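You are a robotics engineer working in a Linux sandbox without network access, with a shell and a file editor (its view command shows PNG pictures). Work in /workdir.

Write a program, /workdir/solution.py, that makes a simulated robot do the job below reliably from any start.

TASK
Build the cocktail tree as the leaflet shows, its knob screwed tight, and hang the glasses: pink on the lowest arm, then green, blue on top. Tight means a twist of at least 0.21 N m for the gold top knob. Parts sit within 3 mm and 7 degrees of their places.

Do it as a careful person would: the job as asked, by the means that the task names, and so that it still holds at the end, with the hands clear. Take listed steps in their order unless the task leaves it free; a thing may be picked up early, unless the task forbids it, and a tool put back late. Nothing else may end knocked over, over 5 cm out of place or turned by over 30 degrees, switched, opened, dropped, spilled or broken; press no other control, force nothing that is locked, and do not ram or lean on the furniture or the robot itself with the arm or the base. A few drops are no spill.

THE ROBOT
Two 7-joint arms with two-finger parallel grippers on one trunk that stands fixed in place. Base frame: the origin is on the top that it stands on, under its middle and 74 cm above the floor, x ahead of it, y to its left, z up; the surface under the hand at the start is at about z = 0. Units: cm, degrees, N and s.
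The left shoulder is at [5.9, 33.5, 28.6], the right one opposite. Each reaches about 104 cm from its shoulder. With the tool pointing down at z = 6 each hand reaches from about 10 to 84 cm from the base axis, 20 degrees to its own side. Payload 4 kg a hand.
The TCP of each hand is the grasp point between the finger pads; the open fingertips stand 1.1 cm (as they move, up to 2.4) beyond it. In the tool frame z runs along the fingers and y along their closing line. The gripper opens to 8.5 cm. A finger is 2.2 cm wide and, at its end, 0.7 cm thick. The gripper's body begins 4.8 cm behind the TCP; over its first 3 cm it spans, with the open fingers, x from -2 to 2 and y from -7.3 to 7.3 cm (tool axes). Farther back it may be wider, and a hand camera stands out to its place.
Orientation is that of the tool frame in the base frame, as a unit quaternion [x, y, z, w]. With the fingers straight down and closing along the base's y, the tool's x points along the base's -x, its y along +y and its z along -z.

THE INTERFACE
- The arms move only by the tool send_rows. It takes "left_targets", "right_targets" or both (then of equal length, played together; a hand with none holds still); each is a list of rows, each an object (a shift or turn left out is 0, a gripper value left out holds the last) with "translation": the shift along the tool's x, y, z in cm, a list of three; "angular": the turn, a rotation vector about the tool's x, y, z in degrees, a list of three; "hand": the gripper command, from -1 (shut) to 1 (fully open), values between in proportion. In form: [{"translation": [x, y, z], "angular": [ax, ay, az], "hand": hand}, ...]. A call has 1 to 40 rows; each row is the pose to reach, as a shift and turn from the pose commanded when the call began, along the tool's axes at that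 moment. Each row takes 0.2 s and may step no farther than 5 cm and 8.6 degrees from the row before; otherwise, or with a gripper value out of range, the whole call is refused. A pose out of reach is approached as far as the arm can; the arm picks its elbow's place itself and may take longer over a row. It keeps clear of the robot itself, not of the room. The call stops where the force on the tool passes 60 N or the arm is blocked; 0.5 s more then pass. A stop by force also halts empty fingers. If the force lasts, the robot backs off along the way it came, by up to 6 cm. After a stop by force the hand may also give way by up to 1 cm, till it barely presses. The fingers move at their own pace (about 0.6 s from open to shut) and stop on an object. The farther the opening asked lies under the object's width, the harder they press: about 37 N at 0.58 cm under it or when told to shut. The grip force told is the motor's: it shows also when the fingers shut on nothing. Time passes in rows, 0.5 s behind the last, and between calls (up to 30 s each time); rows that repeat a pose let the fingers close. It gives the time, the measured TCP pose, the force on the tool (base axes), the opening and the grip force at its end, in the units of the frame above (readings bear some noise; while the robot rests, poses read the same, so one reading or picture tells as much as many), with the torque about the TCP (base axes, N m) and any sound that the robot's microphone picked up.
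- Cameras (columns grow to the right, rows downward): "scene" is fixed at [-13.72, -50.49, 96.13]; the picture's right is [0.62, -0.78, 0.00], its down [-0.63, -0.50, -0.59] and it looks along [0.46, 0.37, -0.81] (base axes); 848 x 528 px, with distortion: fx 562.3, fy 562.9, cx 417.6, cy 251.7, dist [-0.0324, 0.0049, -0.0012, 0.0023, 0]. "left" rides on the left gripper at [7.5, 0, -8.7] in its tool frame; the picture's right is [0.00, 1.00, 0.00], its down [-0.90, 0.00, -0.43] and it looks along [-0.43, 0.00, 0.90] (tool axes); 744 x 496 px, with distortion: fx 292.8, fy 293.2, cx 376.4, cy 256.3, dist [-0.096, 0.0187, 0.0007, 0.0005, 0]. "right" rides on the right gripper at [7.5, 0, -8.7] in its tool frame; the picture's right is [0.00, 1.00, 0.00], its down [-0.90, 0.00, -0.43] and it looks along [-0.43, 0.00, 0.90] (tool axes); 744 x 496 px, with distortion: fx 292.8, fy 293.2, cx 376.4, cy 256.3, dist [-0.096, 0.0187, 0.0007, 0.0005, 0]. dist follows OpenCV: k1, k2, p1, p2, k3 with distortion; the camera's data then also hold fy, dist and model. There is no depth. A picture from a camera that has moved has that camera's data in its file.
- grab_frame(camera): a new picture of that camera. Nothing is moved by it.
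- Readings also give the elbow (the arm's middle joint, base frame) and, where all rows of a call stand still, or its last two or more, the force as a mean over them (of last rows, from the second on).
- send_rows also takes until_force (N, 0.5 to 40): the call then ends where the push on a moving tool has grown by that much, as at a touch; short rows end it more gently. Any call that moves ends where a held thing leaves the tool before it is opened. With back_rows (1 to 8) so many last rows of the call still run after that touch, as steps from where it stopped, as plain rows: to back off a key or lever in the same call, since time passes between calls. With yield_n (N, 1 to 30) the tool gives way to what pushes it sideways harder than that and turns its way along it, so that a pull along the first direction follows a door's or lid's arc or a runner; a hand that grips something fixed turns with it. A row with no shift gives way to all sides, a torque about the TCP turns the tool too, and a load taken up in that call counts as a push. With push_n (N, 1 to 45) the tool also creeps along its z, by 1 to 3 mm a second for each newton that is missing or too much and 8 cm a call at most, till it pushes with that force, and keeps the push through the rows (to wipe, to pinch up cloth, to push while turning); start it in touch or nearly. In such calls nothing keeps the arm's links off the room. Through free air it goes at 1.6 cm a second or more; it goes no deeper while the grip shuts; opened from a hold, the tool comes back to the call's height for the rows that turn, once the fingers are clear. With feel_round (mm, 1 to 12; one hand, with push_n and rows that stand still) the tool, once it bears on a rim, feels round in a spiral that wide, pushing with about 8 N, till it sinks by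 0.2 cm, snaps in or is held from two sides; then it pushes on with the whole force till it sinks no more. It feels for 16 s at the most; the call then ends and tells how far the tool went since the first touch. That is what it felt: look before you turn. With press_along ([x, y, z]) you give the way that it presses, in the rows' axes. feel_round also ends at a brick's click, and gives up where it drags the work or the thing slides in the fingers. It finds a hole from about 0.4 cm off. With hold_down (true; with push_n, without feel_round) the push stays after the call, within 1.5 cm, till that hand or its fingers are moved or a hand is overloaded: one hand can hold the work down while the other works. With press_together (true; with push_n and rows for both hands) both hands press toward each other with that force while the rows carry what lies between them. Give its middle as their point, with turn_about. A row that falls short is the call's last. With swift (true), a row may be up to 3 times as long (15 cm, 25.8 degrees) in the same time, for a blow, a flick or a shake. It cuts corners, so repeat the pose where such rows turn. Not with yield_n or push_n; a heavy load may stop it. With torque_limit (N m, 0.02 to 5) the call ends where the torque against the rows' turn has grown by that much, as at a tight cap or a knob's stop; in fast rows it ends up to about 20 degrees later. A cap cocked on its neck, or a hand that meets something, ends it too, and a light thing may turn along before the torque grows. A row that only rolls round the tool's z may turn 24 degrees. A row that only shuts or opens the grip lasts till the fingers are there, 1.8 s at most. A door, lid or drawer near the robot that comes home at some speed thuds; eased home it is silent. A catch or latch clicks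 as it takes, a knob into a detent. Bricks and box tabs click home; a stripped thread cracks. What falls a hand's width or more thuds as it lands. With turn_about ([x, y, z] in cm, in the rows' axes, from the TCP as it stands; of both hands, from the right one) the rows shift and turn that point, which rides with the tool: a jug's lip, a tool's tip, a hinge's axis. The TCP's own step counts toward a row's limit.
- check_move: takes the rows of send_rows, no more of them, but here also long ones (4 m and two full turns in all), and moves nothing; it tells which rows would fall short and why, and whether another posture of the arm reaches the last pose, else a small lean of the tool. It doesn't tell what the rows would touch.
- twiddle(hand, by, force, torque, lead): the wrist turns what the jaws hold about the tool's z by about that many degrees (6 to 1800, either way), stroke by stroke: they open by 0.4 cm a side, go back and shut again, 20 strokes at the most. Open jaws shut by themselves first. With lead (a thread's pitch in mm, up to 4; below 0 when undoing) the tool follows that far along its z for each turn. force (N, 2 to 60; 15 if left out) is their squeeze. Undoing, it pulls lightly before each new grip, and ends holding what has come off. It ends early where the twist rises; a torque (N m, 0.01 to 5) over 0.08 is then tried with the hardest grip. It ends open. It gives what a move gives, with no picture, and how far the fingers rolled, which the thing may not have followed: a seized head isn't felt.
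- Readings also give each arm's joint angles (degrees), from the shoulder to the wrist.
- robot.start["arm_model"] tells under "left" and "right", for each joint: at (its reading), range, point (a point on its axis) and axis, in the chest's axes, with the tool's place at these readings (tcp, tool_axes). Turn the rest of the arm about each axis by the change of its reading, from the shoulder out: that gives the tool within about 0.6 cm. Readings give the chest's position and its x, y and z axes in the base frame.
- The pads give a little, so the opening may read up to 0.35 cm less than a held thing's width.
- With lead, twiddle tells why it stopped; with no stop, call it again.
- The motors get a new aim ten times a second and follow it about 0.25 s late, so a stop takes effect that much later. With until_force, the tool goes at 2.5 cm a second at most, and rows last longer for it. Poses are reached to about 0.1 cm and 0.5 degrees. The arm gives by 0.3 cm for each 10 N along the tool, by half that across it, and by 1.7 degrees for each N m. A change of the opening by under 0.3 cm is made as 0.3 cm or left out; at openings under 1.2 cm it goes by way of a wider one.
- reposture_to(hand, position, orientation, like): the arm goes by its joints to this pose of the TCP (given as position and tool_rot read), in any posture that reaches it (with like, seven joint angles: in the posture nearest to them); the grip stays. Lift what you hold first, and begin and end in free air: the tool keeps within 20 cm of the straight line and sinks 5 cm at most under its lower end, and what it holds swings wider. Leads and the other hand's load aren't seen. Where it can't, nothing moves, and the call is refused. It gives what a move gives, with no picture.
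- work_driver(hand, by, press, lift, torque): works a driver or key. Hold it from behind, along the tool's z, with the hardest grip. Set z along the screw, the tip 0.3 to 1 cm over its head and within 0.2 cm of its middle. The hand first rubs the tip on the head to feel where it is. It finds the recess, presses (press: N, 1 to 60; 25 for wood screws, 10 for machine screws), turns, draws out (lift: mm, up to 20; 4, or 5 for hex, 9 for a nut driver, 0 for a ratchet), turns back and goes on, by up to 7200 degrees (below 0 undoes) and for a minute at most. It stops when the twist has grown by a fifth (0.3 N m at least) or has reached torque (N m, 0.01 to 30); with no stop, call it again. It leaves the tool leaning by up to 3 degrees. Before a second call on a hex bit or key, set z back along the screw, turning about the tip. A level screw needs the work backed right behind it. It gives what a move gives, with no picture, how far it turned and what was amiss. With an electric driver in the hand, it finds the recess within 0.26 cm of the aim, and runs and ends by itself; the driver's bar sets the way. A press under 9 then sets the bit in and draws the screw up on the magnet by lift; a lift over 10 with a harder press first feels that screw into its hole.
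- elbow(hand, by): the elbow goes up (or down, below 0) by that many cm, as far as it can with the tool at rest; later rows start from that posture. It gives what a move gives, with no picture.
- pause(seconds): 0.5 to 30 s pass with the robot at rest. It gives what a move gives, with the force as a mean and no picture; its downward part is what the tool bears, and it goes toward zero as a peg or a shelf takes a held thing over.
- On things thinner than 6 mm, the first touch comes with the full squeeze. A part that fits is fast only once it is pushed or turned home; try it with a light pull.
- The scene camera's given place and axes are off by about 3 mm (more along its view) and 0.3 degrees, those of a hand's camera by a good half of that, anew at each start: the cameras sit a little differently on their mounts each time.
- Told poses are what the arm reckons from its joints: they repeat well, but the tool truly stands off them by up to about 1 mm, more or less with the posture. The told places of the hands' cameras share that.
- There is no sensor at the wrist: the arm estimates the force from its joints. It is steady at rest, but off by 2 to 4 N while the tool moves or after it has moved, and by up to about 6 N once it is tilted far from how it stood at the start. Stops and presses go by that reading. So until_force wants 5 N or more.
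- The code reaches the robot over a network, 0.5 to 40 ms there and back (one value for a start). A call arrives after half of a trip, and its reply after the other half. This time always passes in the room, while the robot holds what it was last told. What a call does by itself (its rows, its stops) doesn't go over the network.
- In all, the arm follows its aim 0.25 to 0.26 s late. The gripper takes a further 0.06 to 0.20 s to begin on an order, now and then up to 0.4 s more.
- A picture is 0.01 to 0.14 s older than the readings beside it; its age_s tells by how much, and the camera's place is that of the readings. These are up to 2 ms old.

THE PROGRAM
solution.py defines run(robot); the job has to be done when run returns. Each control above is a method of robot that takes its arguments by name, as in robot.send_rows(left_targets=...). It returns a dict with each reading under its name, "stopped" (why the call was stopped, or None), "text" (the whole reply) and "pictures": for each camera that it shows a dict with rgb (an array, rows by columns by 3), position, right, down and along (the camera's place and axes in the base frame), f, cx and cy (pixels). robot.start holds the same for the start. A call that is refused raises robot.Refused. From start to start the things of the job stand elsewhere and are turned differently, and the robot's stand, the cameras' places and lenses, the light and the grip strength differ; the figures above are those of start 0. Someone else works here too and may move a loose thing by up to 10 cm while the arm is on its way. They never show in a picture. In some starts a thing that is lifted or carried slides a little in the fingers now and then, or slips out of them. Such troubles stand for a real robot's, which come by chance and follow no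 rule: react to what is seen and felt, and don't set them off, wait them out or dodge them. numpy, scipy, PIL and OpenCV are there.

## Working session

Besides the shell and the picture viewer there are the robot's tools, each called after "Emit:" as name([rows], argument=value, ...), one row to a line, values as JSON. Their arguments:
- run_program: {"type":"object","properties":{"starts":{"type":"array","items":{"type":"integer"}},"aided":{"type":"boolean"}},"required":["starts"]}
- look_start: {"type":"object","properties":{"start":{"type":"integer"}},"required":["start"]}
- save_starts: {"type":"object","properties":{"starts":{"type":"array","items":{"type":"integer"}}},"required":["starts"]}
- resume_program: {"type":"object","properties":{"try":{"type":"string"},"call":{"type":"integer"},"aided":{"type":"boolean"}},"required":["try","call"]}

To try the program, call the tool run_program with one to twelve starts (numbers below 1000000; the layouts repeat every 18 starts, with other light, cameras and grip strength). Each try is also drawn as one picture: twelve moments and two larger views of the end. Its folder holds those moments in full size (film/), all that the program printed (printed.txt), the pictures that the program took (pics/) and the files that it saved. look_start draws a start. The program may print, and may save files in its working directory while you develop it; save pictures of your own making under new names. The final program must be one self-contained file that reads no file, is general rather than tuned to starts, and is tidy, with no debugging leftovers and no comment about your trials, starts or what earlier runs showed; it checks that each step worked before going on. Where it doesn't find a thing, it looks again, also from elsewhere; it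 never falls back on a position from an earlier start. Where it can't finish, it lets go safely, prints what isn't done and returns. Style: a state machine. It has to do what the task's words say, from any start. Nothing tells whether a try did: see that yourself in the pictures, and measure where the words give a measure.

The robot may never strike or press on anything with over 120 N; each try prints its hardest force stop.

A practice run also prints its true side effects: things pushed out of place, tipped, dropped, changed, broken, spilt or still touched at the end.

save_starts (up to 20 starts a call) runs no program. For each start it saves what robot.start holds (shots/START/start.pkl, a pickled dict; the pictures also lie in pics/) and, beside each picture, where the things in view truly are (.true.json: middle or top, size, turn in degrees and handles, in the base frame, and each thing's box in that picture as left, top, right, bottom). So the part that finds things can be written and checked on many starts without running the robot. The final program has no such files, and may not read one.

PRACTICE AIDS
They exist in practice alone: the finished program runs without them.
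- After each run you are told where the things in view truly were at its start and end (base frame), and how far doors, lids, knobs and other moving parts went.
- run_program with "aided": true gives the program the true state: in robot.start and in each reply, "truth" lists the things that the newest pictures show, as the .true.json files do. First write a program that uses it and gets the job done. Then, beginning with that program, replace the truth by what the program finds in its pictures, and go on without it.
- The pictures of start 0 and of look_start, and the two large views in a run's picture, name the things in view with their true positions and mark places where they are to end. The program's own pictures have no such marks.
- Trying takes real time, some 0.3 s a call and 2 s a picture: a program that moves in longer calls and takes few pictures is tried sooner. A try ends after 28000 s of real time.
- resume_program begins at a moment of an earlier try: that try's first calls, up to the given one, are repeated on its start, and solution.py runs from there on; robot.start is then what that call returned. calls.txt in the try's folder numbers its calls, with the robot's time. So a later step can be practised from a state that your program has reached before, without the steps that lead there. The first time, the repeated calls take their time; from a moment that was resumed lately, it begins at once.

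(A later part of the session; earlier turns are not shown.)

```bash
cd /workdir && cat src/35_bench.py src/60_job.py
```

```text
# ---------------------------------------------------------------- what is where, and how to get at it

PARKED = {"left": np.array([-20, 3, 0, 20, 0, 85, 0]), "right": np.array([0, 0, 0, 20, 0, 85, 0])}


def other(hand):
    return HANDS[1 - HANDS.index(hand)]


def grip_on(shape, side, grip):
    """The tool's pose in a part's frame when it holds the part from that side."""
    x, z, tilt = grip
    return upright((0, 0, 0), side) @ tool_pose((x, 0, z), 0, tilt) @ make_pose((0, 0, shape.pad_depth - fingertip(shape.width)))


def above_table(tool, shape):
    """The tool pose, raised if need be so that the fingertips stay off the table."""
    corners = carry(tool, [(x, 0, fingertip(shape.width)) for x in (-1.1, 1.1)])
    return shifted(tool, UP * max(0.0, 0.25 - corners[:, 2].min()))


@dataclass
class Pick:
    thing: Thing
    approach: Approach
    to_tree: bool       # whether this grip also serves to put the part in its place


class Bench:
    """The room, the tree so far and the loose parts."""

    def __init__(self, body):
        self.body = body
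        self.room = None
        self.base, self.base_found = Thing("base", np.eye(4)), False
        self.steps = []         # the leaflet's parts in their order, each where it is to end
        self.fitted = []        # those of them that are there
        self.loose = []
        self.held = None        # the kind of part that is in a hand

    def tree(self):
        return [self.base] + self.fitted if self.base_found else []

    def things(self):
        return self.tree() + self.loose

    def tree_mesh(self):
        return Mesh([(colour, carry(np.linalg.inv(self.base.pose) @ thing.pose, grid))
                     for thing in self.tree() for colour, grid in SURFACES[thing.kind]])

    def missing(self, kind):
        """How many things of a kind are not known to be anywhere."""
        if kind == "base":
            return int(not self.base_found)
        return KIT[kind] - sum(thing.kind == kind for thing in self.fitted + self.loose) - (self.held == kind)

    def add(self, thing):
        self.room.clutter = [solid for solid in self.room.clutter if np.linalg.norm(thing.cover()[:, :2] - solid[:2], axis=1).min() > 7]
        if thing.kind == "base":
            self.shift(self.base, upright(thing.pose[:3, 3], yaw_of(self.base.pose)))
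            self.base_found = True
        else:
            self.loose.append(thing)

    def shift(self, anchor, pose):
        """Puts the base or an arm at a pose, with all that it carries."""
        change, anchor.pose = pose @ np.linalg.inv(anchor.pose), pose
        for step in self.steps:
            if step.anchor is anchor:
                self.shift(step, change @ step.pose)

    def lay_out(self, first_yaw):
        """Lists the leaflet's steps, with the lowest arm so far turned from the base's own yaw."""
        def on(anchor, kind, position, yaw=0.0):
            return Thing(kind, anchor.pose @ upright(position, yaw), anchor)

        self.steps = []
        for level in range(3):
            height = BASE_TOP + level * LEVEL_HEIGHT
            self.steps.append(on(self.base, "spacer", height * UP))
            self.steps.append(on(self.base, "arm", (height + SPACER_HEIGHT) * UP, first_yaw + level * LEVEL_TURN))
        self.steps.append(on(self.base, "knob", STUD_FOOT * UP))
        for colour, arm in zip(COLOURS, self.steps[1:6:2]):
            self.steps += [on(arm, colour, (end * RING_DISTANCE, 0, ARM_HEIGHT - GLASS_SHOULDER)) for end in (1, -1)]

    def parked_joints(self, hand):
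        return PARKED[hand] * self.body.kinematics[hand].signs

    def obstacles(self, hand, without=None, bearing=(), other_parked=True):
        """What one arm must keep clear of; its load may touch the things that are bearing."""
        supports = [solid for thing in bearing if thing is not without for solid in thing.solids(0.15)]
        solids = [solid for thing in self.things() if thing not in (without, *bearing)
                  for solid in thing.solids(0.6 if thing in self.loose else 0.3)]
        if not self.base_found:
            solids.append((45, -130, 45, 130, 37, 0, STUD_TOP, 0.5))
        if other_parked:
            links, tools = self.body.kinematics[other(hand)].link_balls(self.parked_joints(other(hand)))
            arm = np.vstack([links[0], place_balls(tools[0], [(0, 0, -3, 8.5), (2, 0, -13, 9)])])
        else:
            arm = self.body.balls(other(hand))
        solids += self.room.clutter + MAST_SOLIDS + self.body.columns()
        return Obstacles(self.room, supports, solids, np.vstack([MAST_BALLS, arm]))

    def planner(self, hand, obstacles, kind=None, hold=None):
        """A planner for the bare hand, or for one that has a part at the pose hold in its frame."""
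        kinematics = self.body.kinematics[hand]
        if kind is None:
            return Planner(hand, kinematics, obstacles, [self.body.opening(hand)])
        shape = SHAPES[kind]
        return Planner(hand, kinematics, obstacles, [shape.width, shape.opening], place_balls(hold, shape.balls))

    def ways_to_look(self, spot, distance, tilts, rises):
        """Approaches, of either hand, that set its camera so far from a spot with a free line of sight."""
        sight = np.array([(*CAMERA_PLACE[:2], z, 0.3) for z in np.arange(-4, CAMERA_PLACE[2] + distance - 9, 2)]).reshape(-1, 4)
        sides = range(0, 360, 30)
        goals = [tool_pose(spot, side, tilt) @ make_pose(-CAMERA_PLACE - distance * UP) for tilt in tilts for side in sides]
        costs = np.repeat(np.abs(tilts) / 15, len(sides))
        ways = []
        for hand in HANDS:
            planner = Planner(hand, self.body.kinematics[hand], self.obstacles(hand), [FULL_OPENING], sight if len(sight) else None)
            ways += planner.approaches(goals, [np.outer(rises, UP)] * len(goals), costs, self.body.joints(hand))
        return sorted(ways, key=lambda way: way.cost)

    def ways_to_place(self, hand, hold, step):
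        """Approaches that bring a held part to its place on the tree."""
        if step.kind in COLOURS:
            rises, bearing = [(2.5, 6, 9), (2.5, 8, 15)], [step.anchor]
        else:
            rises, bearing = [STUD_TOP - step.pose[2, 3] + np.array([0.5, 2, 4.5])], self.tree()
        yaws = range(0, 360, 180 if step.kind == "arm" else 15)
        goals = [step.pose @ upright((0, 0, 0), yaw) @ np.linalg.inv(hold) for yaw in yaws for _ in rises]
        offsets = [np.outer(rise, UP) for _ in yaws for rise in rises]
        planner = self.planner(hand, self.obstacles(hand, step, bearing), step.kind, hold)
        return planner.approaches(goals, offsets, np.zeros(len(goals)), self.body.joints(hand))

    def ways_to_set_down(self, hand, kind, hold):
        """Approaches that stand a held part on a free spot of the table, where it is easy to take."""
        shape, obstacles = SHAPES[kind], self.obstacles(hand)
        spots = np.array([(x, y, 0) for x in np.arange(16, self.room.back - 12, 3) for y in np.arange(-33, 34, 3.0)])
        spots = spots + (0, self.base.pose[1, 3] * 0.6, 0)
        probes = np.hstack([spots + 4 * UP, np.zeros((len(spots), 1))])[:, None]
        space = obstacles.slack(probes)[:, 1:].min(1) - shape.radius
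        space = np.minimum(space, np.linalg.norm(spots - self.base.pose[:3, 3], axis=1) - 13 - shape.radius)
        reach = np.max([np.abs(np.linalg.norm((spots - k.shoulder)[:, :2], axis=1) - 46)
                        for k in self.body.kinematics.values()], 0)
        costs = np.clip(reach - 15, 0, None) / 4 + np.clip(11 - space, 0, None) / 1.5
        planner, yaws = self.planner(hand, obstacles, kind, hold), range(0, 360, 30)
        for best in np.argsort(costs)[:80].reshape(-1, 8):
            goals = [upright(spots[k], yaw) @ np.linalg.inv(hold) for k in best for yaw in yaws]
            ways = planner.approaches(goals, [np.outer((2.5, 6, 11), UP)] * len(goals),
                                      np.repeat(costs[best], len(yaws)), self.body.joints(hand))
            if ways:
                return ways
        return []

    def ways_to_take(self, hand, thing, grip):
        """Approaches that take a loose part: from straight above, or in from the side under an overhang."""
        shape, rest = SHAPES[thing.kind], [thing.pose]
        if thing.kind == "spacer" and lean_of(thing.pose) > 30:
            rest.append(thing.pose @ make_pose((0, 0, shape.height), (180, 0, 0)))
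        goals, offsets, costs = [], [], []
        for pose in rest:
            for side in range(0, 360, 180 if thing.kind == "arm" else 15):
                tool = pose @ grip_on(shape, side, grip)
                if abs(tool[2, 1]) > 0.1 or tool[2, 2] > -0.3:
                    continue
                out = unit((tool[:3, 0] * 0.1 - tool[:3, 2]) * (1, 1, 0))
                goals += [above_table(tool, shape)] * 3
                offsets += [np.outer((3.5, 7, 11), UP), np.outer((3.5, 9, 19), UP),
                            [1.5 * UP, 3.5 * UP + 7 * out, 12 * UP + 9 * out]]
                costs += [0, 0.7, 1.5]
        if not goals:
            return []
        hold = np.linalg.inv(grip_on(shape, 0, grip))
        planner = self.planner(hand, self.obstacles(hand, without=thing), thing.kind, hold)
        return planner.approaches(goals, offsets, costs, self.body.joints(hand))

    def placing_costs(self, step):
        """For each hand and grip, what it costs to put a part in this place."""
        shape, costs = SHAPES[step.kind], {}
        for hand in HANDS:
            for rank, grip in enumerate(shape.grips):
                ways = self.ways_to_place(hand, np.linalg.inv(above_table(grip_on(shape, 0, grip), shape)), step)
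                costs[hand, grip] = 0.5 * rank + (ways[0].cost if ways else np.inf)
        return costs

    def picks(self, step):
        """The ways to take a part for this step, best first; else those that only get it out of its corner."""
        placing = self.placing_costs(step)
        for to_tree in (True, False):
            ranked = []
            for (hand, grip), cost in placing.items():
                if np.isfinite(cost) != to_tree:
                    continue
                for thing in (thing for thing in self.loose if thing.kind == step.kind):
                    # What lies near the tree goes first, before the tree overhangs it.
                    later = 0.4 * min(np.linalg.norm(thing.middle() - self.base.middle()), 24)
                    ranked += [(way.cost + later + (cost if to_tree else 0), Pick(thing, way, to_tree))
                               for way in self.ways_to_take(hand, thing, grip)[:3]]
            if ranked:
                return [pick for _, pick in sorted(ranked, key=lambda entry: entry[0])]
        return []

    def choose_layout(self):
        """Turns the design by sixths of a turn so that its arms and glasses have most room."""
        def strain(yaw):
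            self.lay_out(yaw)
            total = 0
            for k, step in enumerate(self.steps):
                self.fitted = self.steps[:k]
                total += min(40, *self.placing_costs(step).values()) if step.kind not in ("spacer", "knob") else 0
            return total

        self.lay_out(min((0.0, 60.0, 120.0), key=strain))
        self.fitted = []
# ---------------------------------------------------------------- the job

class Job:
    """The state machine. Each state is a method that returns the next state, or None at the end."""
    MOST_SETBACKS, MOST_LOOKS, TOUCH = 30, 12, 8.0
    SURVEY_STATIONS = ((46, 0), (25, 0), (34, 16))      # x, and how far outward from where the hand starts

    def __init__(self, robot):
        self.body = Body(robot)
        self.eyes, self.bench = Eyes(self.body), Bench(self.body)
        self.scout = Scout(self.bench)
        self.random = np.random.default_rng(0)
        self.hand = HANDS[0]    # the hand at work
        self.waypoints = []     # its tool poses from free air down to the work
        self.step = None        # the place on the tree that is being filled
        self.pick = None
        self.hold = None        # the held part's pose in the tool frame
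        self.grip_sight = None  # the same as the camera showed it when it was gripped, and the cm of outline seen
        self.views = []         # pictures taken since anything last moved
        self.looks = self.setbacks = self.rolled = 0
        self.measured = self.tight = False

    def run(self):
        state = self.survey
        while state:
            try:
                state = state()
            except Trouble as trouble:
                print(f"Setback: {trouble}.")
                self.setbacks += 1
                state = self.recover if self.bench.room and self.setbacks <= self.MOST_SETBACKS else self.give_up

    # -------- getting about

    def travel(self, hand, joints):
        """Takes an arm through free air to a posture; False if there is no way."""
        bench = self.bench
        load = bench.held if hand == self.hand else None
        planner = bench.planner(hand, bench.obstacles(hand, other_parked=False), load, self.hold)
        path = planner.transit(self.body.joints(hand), joints, self.random)
        for waypoint in path or []:
            self.body.reposture(hand, waypoint)
        return path is not None

    def park(self, hand):
        goal = self.bench.parked_joints(hand)
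        tools = self.body.kinematics[hand].forward([goal, self.body.joints(hand)])[0]
        if apart(*tools)[0] > 3 and not self.travel(hand, goal):
            raise Trouble(f"the {hand} arm has no way to get clear")

    def go(self, ways, opening=None):
        """Brings a hand to the start of the best approach that it can get to."""
        self.back_out()
        for way in ways[:8]:
            self.park(other(way.hand))
            self.hand = way.hand
            if opening and abs(self.body.opening(way.hand) - opening) > 0.3:
                self.body.fingers(way.hand, opening)
            if self.travel(way.hand, way.joints):
                self.waypoints = way.waypoints
                return way
        raise Trouble("no arm has a way to get there")

    def back_out(self):
        """Takes the hand back up the way that it came."""
        for pose in self.waypoints[::-1]:
            if pose[2, 3] > self.body.tool(self.hand)[2, 3] + 0.3:
                self.body.move(self.hand, pose)
        self.waypoints = []

    def aim(self, goal):
        """Moves the waypoints along with their goal."""
        self.waypoints = [shifted(goal, pose[:3, 3] - self.waypoints[-1][:3, 3]) for pose in self.waypoints]

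    def gripping(self, kind):
        return abs(self.body.opening(self.hand) - SHAPES[kind].width) < 0.6

    def held(self):
        return Thing(self.bench.held, self.body.tool(self.hand) @ self.hold)

    # -------- states that look

    def survey(self):
        """Looks over the table from above, and finds the room and the things."""
        body, starts = self.body, {hand: self.body.tool(hand) for hand in HANDS}
        for hand in HANDS:
            self.eyes.calibrate(hand, body.robot.start["pictures"][hand])
        for station, (x, outward) in enumerate(self.SURVEY_STATIONS):
            for hand, side in zip(HANDS, (1, -1)):
                body.line(hand, make_pose((x, starts[hand][1, 3] + side * outward, 46), starts[hand][:3, :3]))
            self.views += [self.eyes.look(camera) for camera in (HANDS if station else ("scene", *HANDS))]
            self.bench.room = find_room(self.views) if station else None
            if self.bench.room:
                self.scout.search(self.views, fallen=False)
                self.eyes.scene_shift = self.scout.misalignment(self.views[0])
                self.views[0].centre = self.views[0].centre + self.eyes.scene_shift
                self.scout.find_clutter(self.views)
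                return self.search
        raise Trouble("the leaflets and the walls are not to be seen")

    def search(self):
        """Looks from one place after another until every thing is found."""
        bench, scout = self.bench, self.scout
        scout.search(self.views, fallen=bool(bench.steps))
        missing = [kind for kind in ("base", *KIT) if bench.missing(kind)]
        if missing and self.looks < self.MOST_LOOKS:
            self.looks += 1
            ways = bench.ways_to_look(scout.next_lookout(), 36, (0, -20, 20), (1,))
            if ways:
                self.go(ways, FULL_OPENING)
                self.views = self.views[-8:] + [self.eyes.look(self.hand)]
            return self.search
        self.looks, scout.looked_at = 0, []
        if "base" in missing:
            raise Trouble("the tree's base is not to be found")
        return self.choose if self.measured else self.measure_tree

    def search_anew(self, *views):
        """Something has moved: earlier pictures no longer count."""
        self.views = [*views, self.eyes.look("scene")]
        self.back_out()
        return self.search

    def measure_tree(self):
        """Looks straight down on the post, for its place and the turn of its six sides."""
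        bench, body = self.bench, self.body
        top = bench.base.pose[:3, 3] + POST_SHOULDER * UP
        self.go(bench.ways_to_look(top, 8 if len(bench.fitted) < 6 else 13, (0,), (3, 6, 12)), FULL_OPENING)
        wide = self.eyes.look(self.hand)
        if not self.scout.base_is_there(wide):
            return self.search_anew(wide)
        body.move(self.hand, self.waypoints[-1])
        self.measured = self.scout.measure_tree(wide, self.eyes.look(self.hand))
        if not self.measured:
            raise Trouble("the tree does not look as it should")
        if not bench.fitted:
            bench.choose_layout()
        return self.choose

    def choose(self):
        """Takes up the leaflet's next step."""
        bench = self.bench
        self.back_out()
        if not self.tight and any(part.kind == "knob" for part in bench.fitted):
            return self.screw
        self.step = next((step for step in bench.steps if step not in bench.fitted), None)
        if self.step is None:
            return self.inspect
        if not self.scout.check(self.eyes.look("scene")):
            return self.search_anew()
        return self.approach

    # -------- states that handle a part

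    def approach(self):
        """Brings the open fingers over a part, looking on the way down whether it is still there."""
        bench, scout, kind = self.bench, self.scout, self.step.kind
        picks = bench.picks(self.step)
        if not picks:
            raise Trouble(f"no {kind} is in sight and within reach")
        way = self.go([pick.approach for pick in picks], SHAPES[kind].opening)
        self.pick = next(pick for pick in picks if pick.approach is way)
        thing, views = self.pick.thing, []
        self.hold = np.linalg.inv(way.waypoints[-1]) @ thing.pose
        for stop in (0, 2):
            for pose in self.waypoints[1:stop + 1]:
                self.body.move(self.hand, pose)
            views.append(self.eyes.look(self.hand))
            pose, shares, seen = scout.locate(thing, views, 0.8, rise=0.1)
            if (seen[-1] > 0.25 and shares[-1] < 0.5) or apart(pose, thing.pose)[0] > 1.2:
                bench.loose.remove(thing)
            if not scout.check(views[-1]) or thing not in bench.loose:
                print("A part is no longer where it was.")
                return self.search_anew(views[-1])
            thing.pose = pose
            self.aim(pose @ np.linalg.inv(self.hold))
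        return self.grip

    def grip(self):
        body, thing = self.body, self.pick.thing
        body.move(self.hand, self.waypoints[-1], until_force=self.TOUCH)
        body.settle(self.hand, self.waypoints[-1])
        body.fingers(self.hand, 0)
        self.bench.loose.remove(thing)
        self.bench.held = thing.kind
        if not self.gripping(thing.kind):
            raise Trouble(f"the fingers did not shut on the {thing.kind}")
        sight, _, length = self.scout.in_hand(thing.kind, body.tool(self.hand), self.hold, self.eyes.look(self.hand))
        self.grip_sight = np.linalg.inv(sight) @ self.hold, length
        return self.carry if self.pick.to_tree else self.set_down

    def check_hold(self, view):
        """Follows a part that slides in the fingers; tells by how many cm and degrees it has."""
        kind, (bias, full_length) = self.bench.held, self.grip_sight
        if not self.gripping(kind):
            raise Trouble(f"the {kind} has slipped out of the fingers")
        sight, share, length = self.scout.in_hand(kind, self.body.tool(self.hand), self.hold, view)
        shift, turn = apart(sight @ bias, self.hold)
        if length < 0.5 * full_length or share < 0.5 or (shift < 0.15 and turn < 2.5):
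            return 0, 0
        self.hold = sight @ bias
        return shift, turn

    def carry(self):
        self.back_out()
        self.check_hold(self.eyes.look(self.hand))
        ways = self.bench.ways_to_place(self.hand, self.hold, self.step)
        if not ways:
            return self.set_down
        self.go(ways)
        return self.align

    def align(self):
        """Brings the part to just over the post or the ring, by what the camera shows of both."""
        body, step = self.body, self.step
        spin = np.linalg.inv(step.pose) @ self.waypoints[-1] @ self.hold
        for stop in (0, 2):
            if stop:
                body.move(self.hand, self.waypoints[stop])
            view = self.eyes.look(self.hand)
            shift, turn = self.check_hold(view)
            if not self.scout.follow(step.anchor, view, self.held()):
                raise Trouble("the tree is not where it was")
            if shift > 0.7 or turn > 6:
                return self.carry
            self.aim(step.pose @ spin @ np.linalg.inv(self.hold))
        body.settle(self.hand, self.waypoints[2])
        return self.insert

    def insert(self):
        """Lowers the part to its seat, slowly while it enters."""
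        body, step = self.body, self.step
        seat = shifted(self.waypoints[-1], UP * (THREAD_LENGTH - 0.1 if step.kind == "knob" else 0))
        entered = shifted(seat, UP * max(self.waypoints[2][2, 3] - seat[2, 3] - 3.2, 0))
        stopped = body.line(self.hand, entered, pace=0.25, until_force=self.TOUCH)
        if not stopped and entered[2, 3] > seat[2, 3] + 0.1:
            body.line(self.hand, seat, until_force=self.TOUCH)
        if not self.gripping(step.kind):
            raise Trouble(f"the {step.kind} has slipped out of the fingers")
        if body.tool(self.hand)[2, 3] > seat[2, 3] + (0.3 if step.kind == "knob" else 0.7):
            raise Trouble(f"the {step.kind} does not go down to its seat")
        return self.release

    def release(self):
        bench, step = self.bench, self.step
        self.body.fingers(self.hand, SHAPES[step.kind].opening)
        bench.held = None
        bench.fitted.append(step)
        self.back_out()
        if step.kind != "knob" and self.scout.in_place(step, [self.eyes.look(self.hand)]) is False:
            bench.fitted.remove(step)
            raise Trouble(f"the {step.kind} does not sit in its place")
        return self.choose

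    def screw(self):
        """Turns the knob, which stands on the stud, until it is tight."""
        bench, body, shape = self.bench, self.body, SHAPES["knob"]
        knob = next(part for part in bench.fitted if part.kind == "knob")
        hold = np.linalg.inv(grip_on(shape, 0, shape.grips[0]))
        ways = [way for hand in HANDS for way in bench.ways_to_place(hand, hold, knob)]
        self.go(sorted(ways, key=lambda way: way.cost), shape.opening)
        full_roll = 3600 * THREAD_LENGTH / THREAD_PITCH
        for _ in range(6):
            goal = shifted(self.waypoints[-1], UP * THREAD_LENGTH * max(1 - self.rolled / full_roll, 0))
            body.move(self.hand, goal, until_force=self.TOUCH)
            body.settle(self.hand, goal)
            rolled, self.tight = body.twiddle(self.hand, 720)
            self.rolled += rolled
            if self.tight:
                return self.choose
        raise Trouble("the knob does not come tight")

    def set_down(self):
        """Stands the held part on a free spot, to take it anew."""
        bench, body, kind = self.bench, self.body, self.bench.held
        self.back_out()
        self.go(bench.ways_to_set_down(self.hand, kind, self.hold))
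        body.move(self.hand, self.waypoints[2])
        body.line(self.hand, self.waypoints[-1], pace=0.4, until_force=self.TOUCH)
        if not self.gripping(kind):
            raise Trouble(f"the {kind} has slipped out of the fingers")
        pose = self.held().pose
        body.fingers(self.hand, SHAPES[kind].opening)
        bench.held = None
        bench.loose.append(Thing(kind, upright((*pose[:2, 3], 0), yaw_of(pose))))
        self.back_out()
        return self.choose if self.measured else self.search_anew(self.eyes.look(self.hand))

    # -------- states that end the job, or mend it

    def recover(self):
        """Gets the hand back into free air, and then finds out how things stand."""
        bench = self.bench
        self.measured = False
        if bench.held and not self.gripping(bench.held):
            self.scout.looked_at, lost = [], self.held()
            self.body.fingers(self.hand, SHAPES[bench.held].opening)
            bench.held = None
        self.back_out()
        return self.set_down if bench.held else self.search_anew(self.eyes.look(self.hand))

    def inspect(self):
        """A last look at the whole tree; what is not in its place is done again."""
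        bench = self.bench
        self.go(bench.ways_to_look(bench.base.pose[:3, 3] + 14 * UP, 34, (0, -20, 20), (1,)), FULL_OPENING)
        view = self.eyes.look(self.hand)
        amiss = [part for part in bench.fitted if part.kind in COLOURS and self.scout.in_place(part, [view]) is False]
        if amiss:
            bench.fitted = [part for part in bench.fitted if part not in amiss]
            raise Trouble(f"a {amiss[0].kind} glass does not hang in its ring")
        for hand in HANDS:
            self.park(hand)
        print("The tree is built, its knob is tight and the glasses hang.")

    def give_up(self):
        print("Not done:", [step.kind for step in self.bench.steps if step not in self.bench.fitted])


def run(robot):
    Job(robot).run()
```

```bash
cd /workdir && cat src/40_view.py src/45_eyes.py
```

```text
# ---------------------------------------------------------------- pictures

HUES = {"gold": 74.0, "pink": -22.0, "green": 143.0, "blue": -119.0}    # in the plane log(R / G), log(G / B)
HAND_DOUBT, SCENE_DOUBT = 0.12, 0.4
FINE_REACH = 3.0        # pixels


class View:
    """One picture, its camera, and for each tint how much each pixel looks like it."""

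    def __init__(self, picture, shift=(0, 0, 0), blockers=tinted([]), doubt=HAND_DOUBT):
        """blockers are the tinted balls that covered the robot; doubt is how many cm the camera may be off."""
        self.rgb, self.blockers, self.doubt = np.ascontiguousarray(picture["rgb"]), blockers, doubt
        self.origin = np.array(picture["position"]) + shift
        self.axes = unit([picture["right"], picture["down"], picture["along"]])
        self.focus = np.array([picture["f"], picture.get("fy", picture["f"])])
        self.centre = np.array([picture["cx"], picture["cy"]])
        self.lens = np.array(picture.get("dist", np.zeros(5)), float)
        self.size = np.array(self.rgb.shape[1::-1])

        some = self.rgb[::6, ::6].reshape(-1, 3) + 1.0
        some = some[some[:, 1] > 0.55 * np.percentile(some[:, 1], 75)]
        neutral = np.median(some[:, 1]) * np.median(some / some[:, 1:2], 0)
        relative = cv2.GaussianBlur(self.rgb.astype(np.float32), (0, 0), 0.6) / neutral.astype(np.float32)
        red, green, blue = np.moveaxis(np.log(relative + 0.1), -1, 0)
        self.brightness = relative.mean(-1)
        looks = {}
        for tint, hue in HUES.items():
            cos, sin, _ = heading(hue).astype(np.float32)
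            along, across = (red - green) * cos + (green - blue) * sin, (red - green) * sin - (green - blue) * cos
            looks[tint] = (along - 1.2 * np.abs(across) - 0.06) / 0.26
        colourful = np.clip(np.maximum.reduce(list(looks.values())), 0, 1)
        surround = cv2.medianBlur(np.clip(100 * self.brightness[::4, ::4], 0, 255).astype(np.uint8), 21)
        surround = cv2.resize(surround, tuple(self.size)).astype(np.float32) / 100
        glare = np.clip((self.brightness / np.maximum(surround, 0.7) - 1.2) / 0.25, 0, 1)
        looks["black"] = np.clip((0.9 - self.brightness / np.clip(surround, 0.75, 1.3)) / 0.6, 0, 1) * (1 - colourful)
        looks["gold"] = np.maximum(looks["gold"], glare)
        self.looks = [(255 * np.clip(looks[tint], 0, 1)).astype(np.uint8) for tint in TINTS]

    def project(self, points):
        """Pixel places of points; those behind the camera land far outside the picture."""
        local = (points - self.origin) @ self.axes.T
        ahead = local[..., 2] > 0.5
        x, y = (np.where(ahead, local[..., k] / np.maximum(local[..., 2], 0.5), 99) for k in (0, 1))
        k1, k2, p1, p2, k3 = self.lens
        square = np.minimum(x * x + y * y, 4)
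        gain = 1 + square * (k1 + square * (k2 + square * k3)) + 2 * np.clip(p1 * y + p2 * x, -0.05, 0.05)
        return np.stack([x * gain + p2 * square, y * gain + p1 * square], -1) * self.focus + self.centre

    def shows(self, pixels, border=3):
        return ((pixels >= border) & (pixels <= self.size - 1 - border)).all(-1)

    def index(self, pixels):
        columns, rows = np.moveaxis(np.clip(np.round(pixels), 0, self.size - 1).astype(int), -1, 0)
        return rows, columns

    def sample(self, image, pixels):
        """An image's values at a grid of pixel places."""
        places = np.clip(pixels, -1, self.size).astype(np.float32)
        return cv2.remap(image, places, None, cv2.INTER_LINEAR, borderMode=cv2.BORDER_REPLICATE).astype(np.float32)

    def clear(self, points, others, tints=None):
        """Which points no ball hides, nor, if their tints are given, backs with the same tint."""
        balls = np.vstack([self.blockers, others])
        centres, rays = balls[:, :3] - self.origin, unit(points - self.origin)
        ranges = np.linalg.norm(centres, axis=1)
        widths = np.arcsin(np.minimum(balls[:, 3] / ranges, 1)) + 2 / self.focus[0]
        middle = unit(rays.sum(0))
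        spread = np.arccos(np.clip(rays @ middle, -1, 1).min(initial=1))
        near = (ranges > balls[:, 3] + 0.5) & (np.arccos(np.clip(centres @ middle / ranges, -1, 1)) < spread + widths)
        met = rays @ unit(centres[near]).T > np.cos(widths[near])
        matters = (ranges - 0.5 * balls[:, 3])[near] < np.linalg.norm(points - self.origin, axis=1)[:, None]
        if tints is not None:
            matters |= balls[near, 4] == tints[:, None]
        return ~(met & matters).any(1)

    def depths(self, others):
        """For each pixel the distance to the nearest ball that it shows."""
        balls = np.vstack([self.blockers, others])
        ranges = np.linalg.norm(balls[:, :3] - self.origin, axis=1)
        rays = unit(balls[:, :3] - self.origin)
        aside = unit(np.cross(rays, (0.9, 0.3, 0.1)))
        rims = self.project(balls[:, None, :3] + balls[:, None, 3:4] * (polygon(12) @ np.stack([aside, np.cross(rays, aside)], 1)))
        image = np.full(self.rgb.shape[:2], np.inf, np.float32)
        for k in np.argsort(-ranges):
            if ranges[k] > balls[k, 3] + 0.5 and np.abs(rims[k]).max() < 3000:
                cv2.fillConvexPoly(image, rims[k].astype(np.int32), float(ranges[k]))
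        return image

    def across(self, pixels, normals, tints, offsets):
        """How much like its own tint the picture looks along each normal, from 0 to 1."""
        places = pixels[:, None] + offsets[:, None] * normals[:, None]
        values = np.zeros(places.shape[:2], np.float32)
        for tint in np.unique(tints):
            values[tints == tint] = self.sample(self.looks[tint], places[tints == tint]) / 255
        return values

    def edges(self, pixels, normals, tints, reach):
        """For points of an outline: how far outward the picture's edge lies, in pixels, and how plain it is."""
        offsets = np.arange(-reach - 2, reach + 2.01, 0.5)
        values = self.across(pixels, normals, tints, offsets)
        drop = np.maximum(values[:, :-8] + values[:, 2:-6] - values[:, 6:-2] - values[:, 8:], 0) / 2
        offsets = offsets[4:-4]
        nearness = np.exp(-(offsets / reach) ** 2)
        if reach > FINE_REACH:
            best = (drop * nearness).argmax(1)
            return offsets[best], drop[np.arange(len(best)), best]
        sides = [self.sample(self.rgb, pixels[:, None] + (offsets + half)[:, None] * normals[:, None]) for half in (-0.5, 0.5)]
        weights = (np.linalg.norm(sides[1] - sides[0], axis=-1) ** 2 * np.minimum(drop, 0.4)) ** 1.5 * nearness
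        return weights @ offsets / (weights.sum(1) + 1e-6), drop.max(1)


def visible_outline(mesh, pose, view, others):
    """The part of a mesh's outline that nothing hides: points (own frame), pixels, normals and tints."""
    points, normals, tints = mesh.outline(view, pose)
    seen = view.clear(carry(pose, points), others, tints)
    return points[seen], view.project(carry(pose, points[seen])), normals[seen], tints[seen]


def fit(mesh, pose, views, spread, others=tinted([]), search=1.0, axes=np.eye(3)):
    """The pose that lays a mesh's outline on the edges in the views.

    spread tells how far the given pose may be off along and about the axes, search how far to look for edges.
    """
    pivot = make_pose(carry(pose, [mesh.pivot])[0], axes)
    spread, state = np.array(spread, float), np.zeros(6)

    def posed(state):
        return pivot @ make_pose(state[:3] * spread[:3], state[3:] * spread[3:]) @ np.linalg.inv(pivot) @ pose

    for share in (1, 0.6, 0.3, 0, 0, 0):
        now, parts = posed(state), []
        nudged = np.array([posed(state + step) for step in 0.01 * np.eye(6)])
        for view in views:
            points, pixels, normals, tints = visible_outline(mesh, now, view, others)
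            if len(points) < 8:
                continue
            scale = view.focus[0] / np.median(np.linalg.norm(carry(now, points) - view.origin, axis=1))
            reach = np.clip(np.round(share * search * scale), FINE_REACH + (share > 0.5), 30)
            offsets, plain = view.edges(pixels, normals, tints, reach)
            rates = ((view.project(carry(nudged, points)) - pixels) * normals).sum(-1).T / 0.01
            noise = (0.25 if reach == FINE_REACH else 0.12 * reach) * view.doubt / HAND_DOUBT
            parts.append((rates / noise, offsets / noise, np.clip(2.5 * plain - 0.25, 0, 1) * min(1, 60 / len(points))))
        if not parts:
            break
        rates, offsets, trust = (np.concatenate(part) for part in zip(*parts))
        step = np.zeros(6)
        for softness in (16, 8, 4, 2, 2):
            weighted = rates.T * trust / (1 + ((offsets - rates @ step) / softness) ** 2) ** 2
            step = np.linalg.solve(weighted @ rates + np.eye(6), weighted @ offsets - state)
        state = state + step
    return posed(state)


def agreement(mesh, pose, view, others=tinted([])):
    """The share of a mesh's visible outline that the picture bears out, and that outline's length in cm."""
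    points, pixels, normals, tints = visible_outline(mesh, pose, view, others)
    if len(points) < 8:
        return 0.0, 0.0
    scale = view.focus[0] / np.median(np.linalg.norm(carry(pose, points) - view.origin, axis=1))
    values = view.across(pixels, normals, tints, np.array([-1, -0.5, 0.5, 1]) * (2.2 + view.doubt * scale))
    drop = values[:, :2].max(1) - values[:, 2:].min(1)
    return np.clip((drop - 0.1) / 0.3, 0, 1).mean(), len(points) * OUTLINE_STEP / scale


def sharpness(view, pixels, normals, tints):
    """How closely the picture's edges follow an outline."""
    values = view.across(pixels, normals, tints, np.array([-1.5, 1.5]))
    return (values[:, 0] - values[:, 1]).sum() / (len(values) + 1)


def balls_in(solids):
    """Balls that fill upright rounded slabs."""
    return [(x, y, z, 1.08 * radius) for x0, y0, x1, y1, radius, bottom, top, _ in solids
            for x, y in np.linspace((x0, y0), (x1, y1), int(np.hypot(x1 - x0, y1 - y0) / radius * 1.5) + 1)
            for z in np.linspace(bottom, top, int((top - bottom) / radius * 1.5) + 3)[1:-1]]


class Eyes:
    """Takes pictures. Each hand's camera is set right by where it sees its own finger pads."""
    PAD_BACKS = [(0, side * y, z, radius) for side in (-1, 1) for y, z, radius in ((6, -3, 1.7), (5.7, -0.9, 1.25))]

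    def __init__(self, body):
        self.body, self.mount = body, {hand: np.zeros(3) for hand in HANDS}
        self.scene_shift = np.zeros(2)      # pixels

    def calibrate(self, hand, picture):
        tool = self.body.tool(hand)
        seen = fit(Mesh(pad_surfaces(FULL_OPENING)), tool, [View(picture)], (0.3, 0.3, 0.3, 0, 0, 0),
                   tinted(place_balls(tool, self.PAD_BACKS), BLACK), search=0.6)
        self.mount[hand] = -(np.linalg.inv(tool) @ seen)[:3, 3]

    def view(self, camera, picture):
        body = self.body
        blockers = [tinted(balls_in(body.columns())), tinted(MAST_BALLS + balls_in(MAST_SOLIDS), BLACK)]
        for hand in HANDS:
            blockers.append(tinted(body.kinematics[hand].link_balls(body.joints(hand))[0][0]))
            blockers.append(tinted(place_balls(body.tool(hand), hand_balls(body.opening(hand)) + (0, 0, 0, 0.2)), BLACK))
        if camera in HANDS:
            return View(picture, body.tool(camera)[:3, :3] @ self.mount[camera], np.vstack(blockers))
        view = View(picture, blockers=np.vstack(blockers), doubt=SCENE_DOUBT)
        view.centre = view.centre + self.scene_shift
        return view

    def look(self, camera):
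        return self.view(camera, self.body.robot.grab_frame(camera=camera)["pictures"][camera])
```

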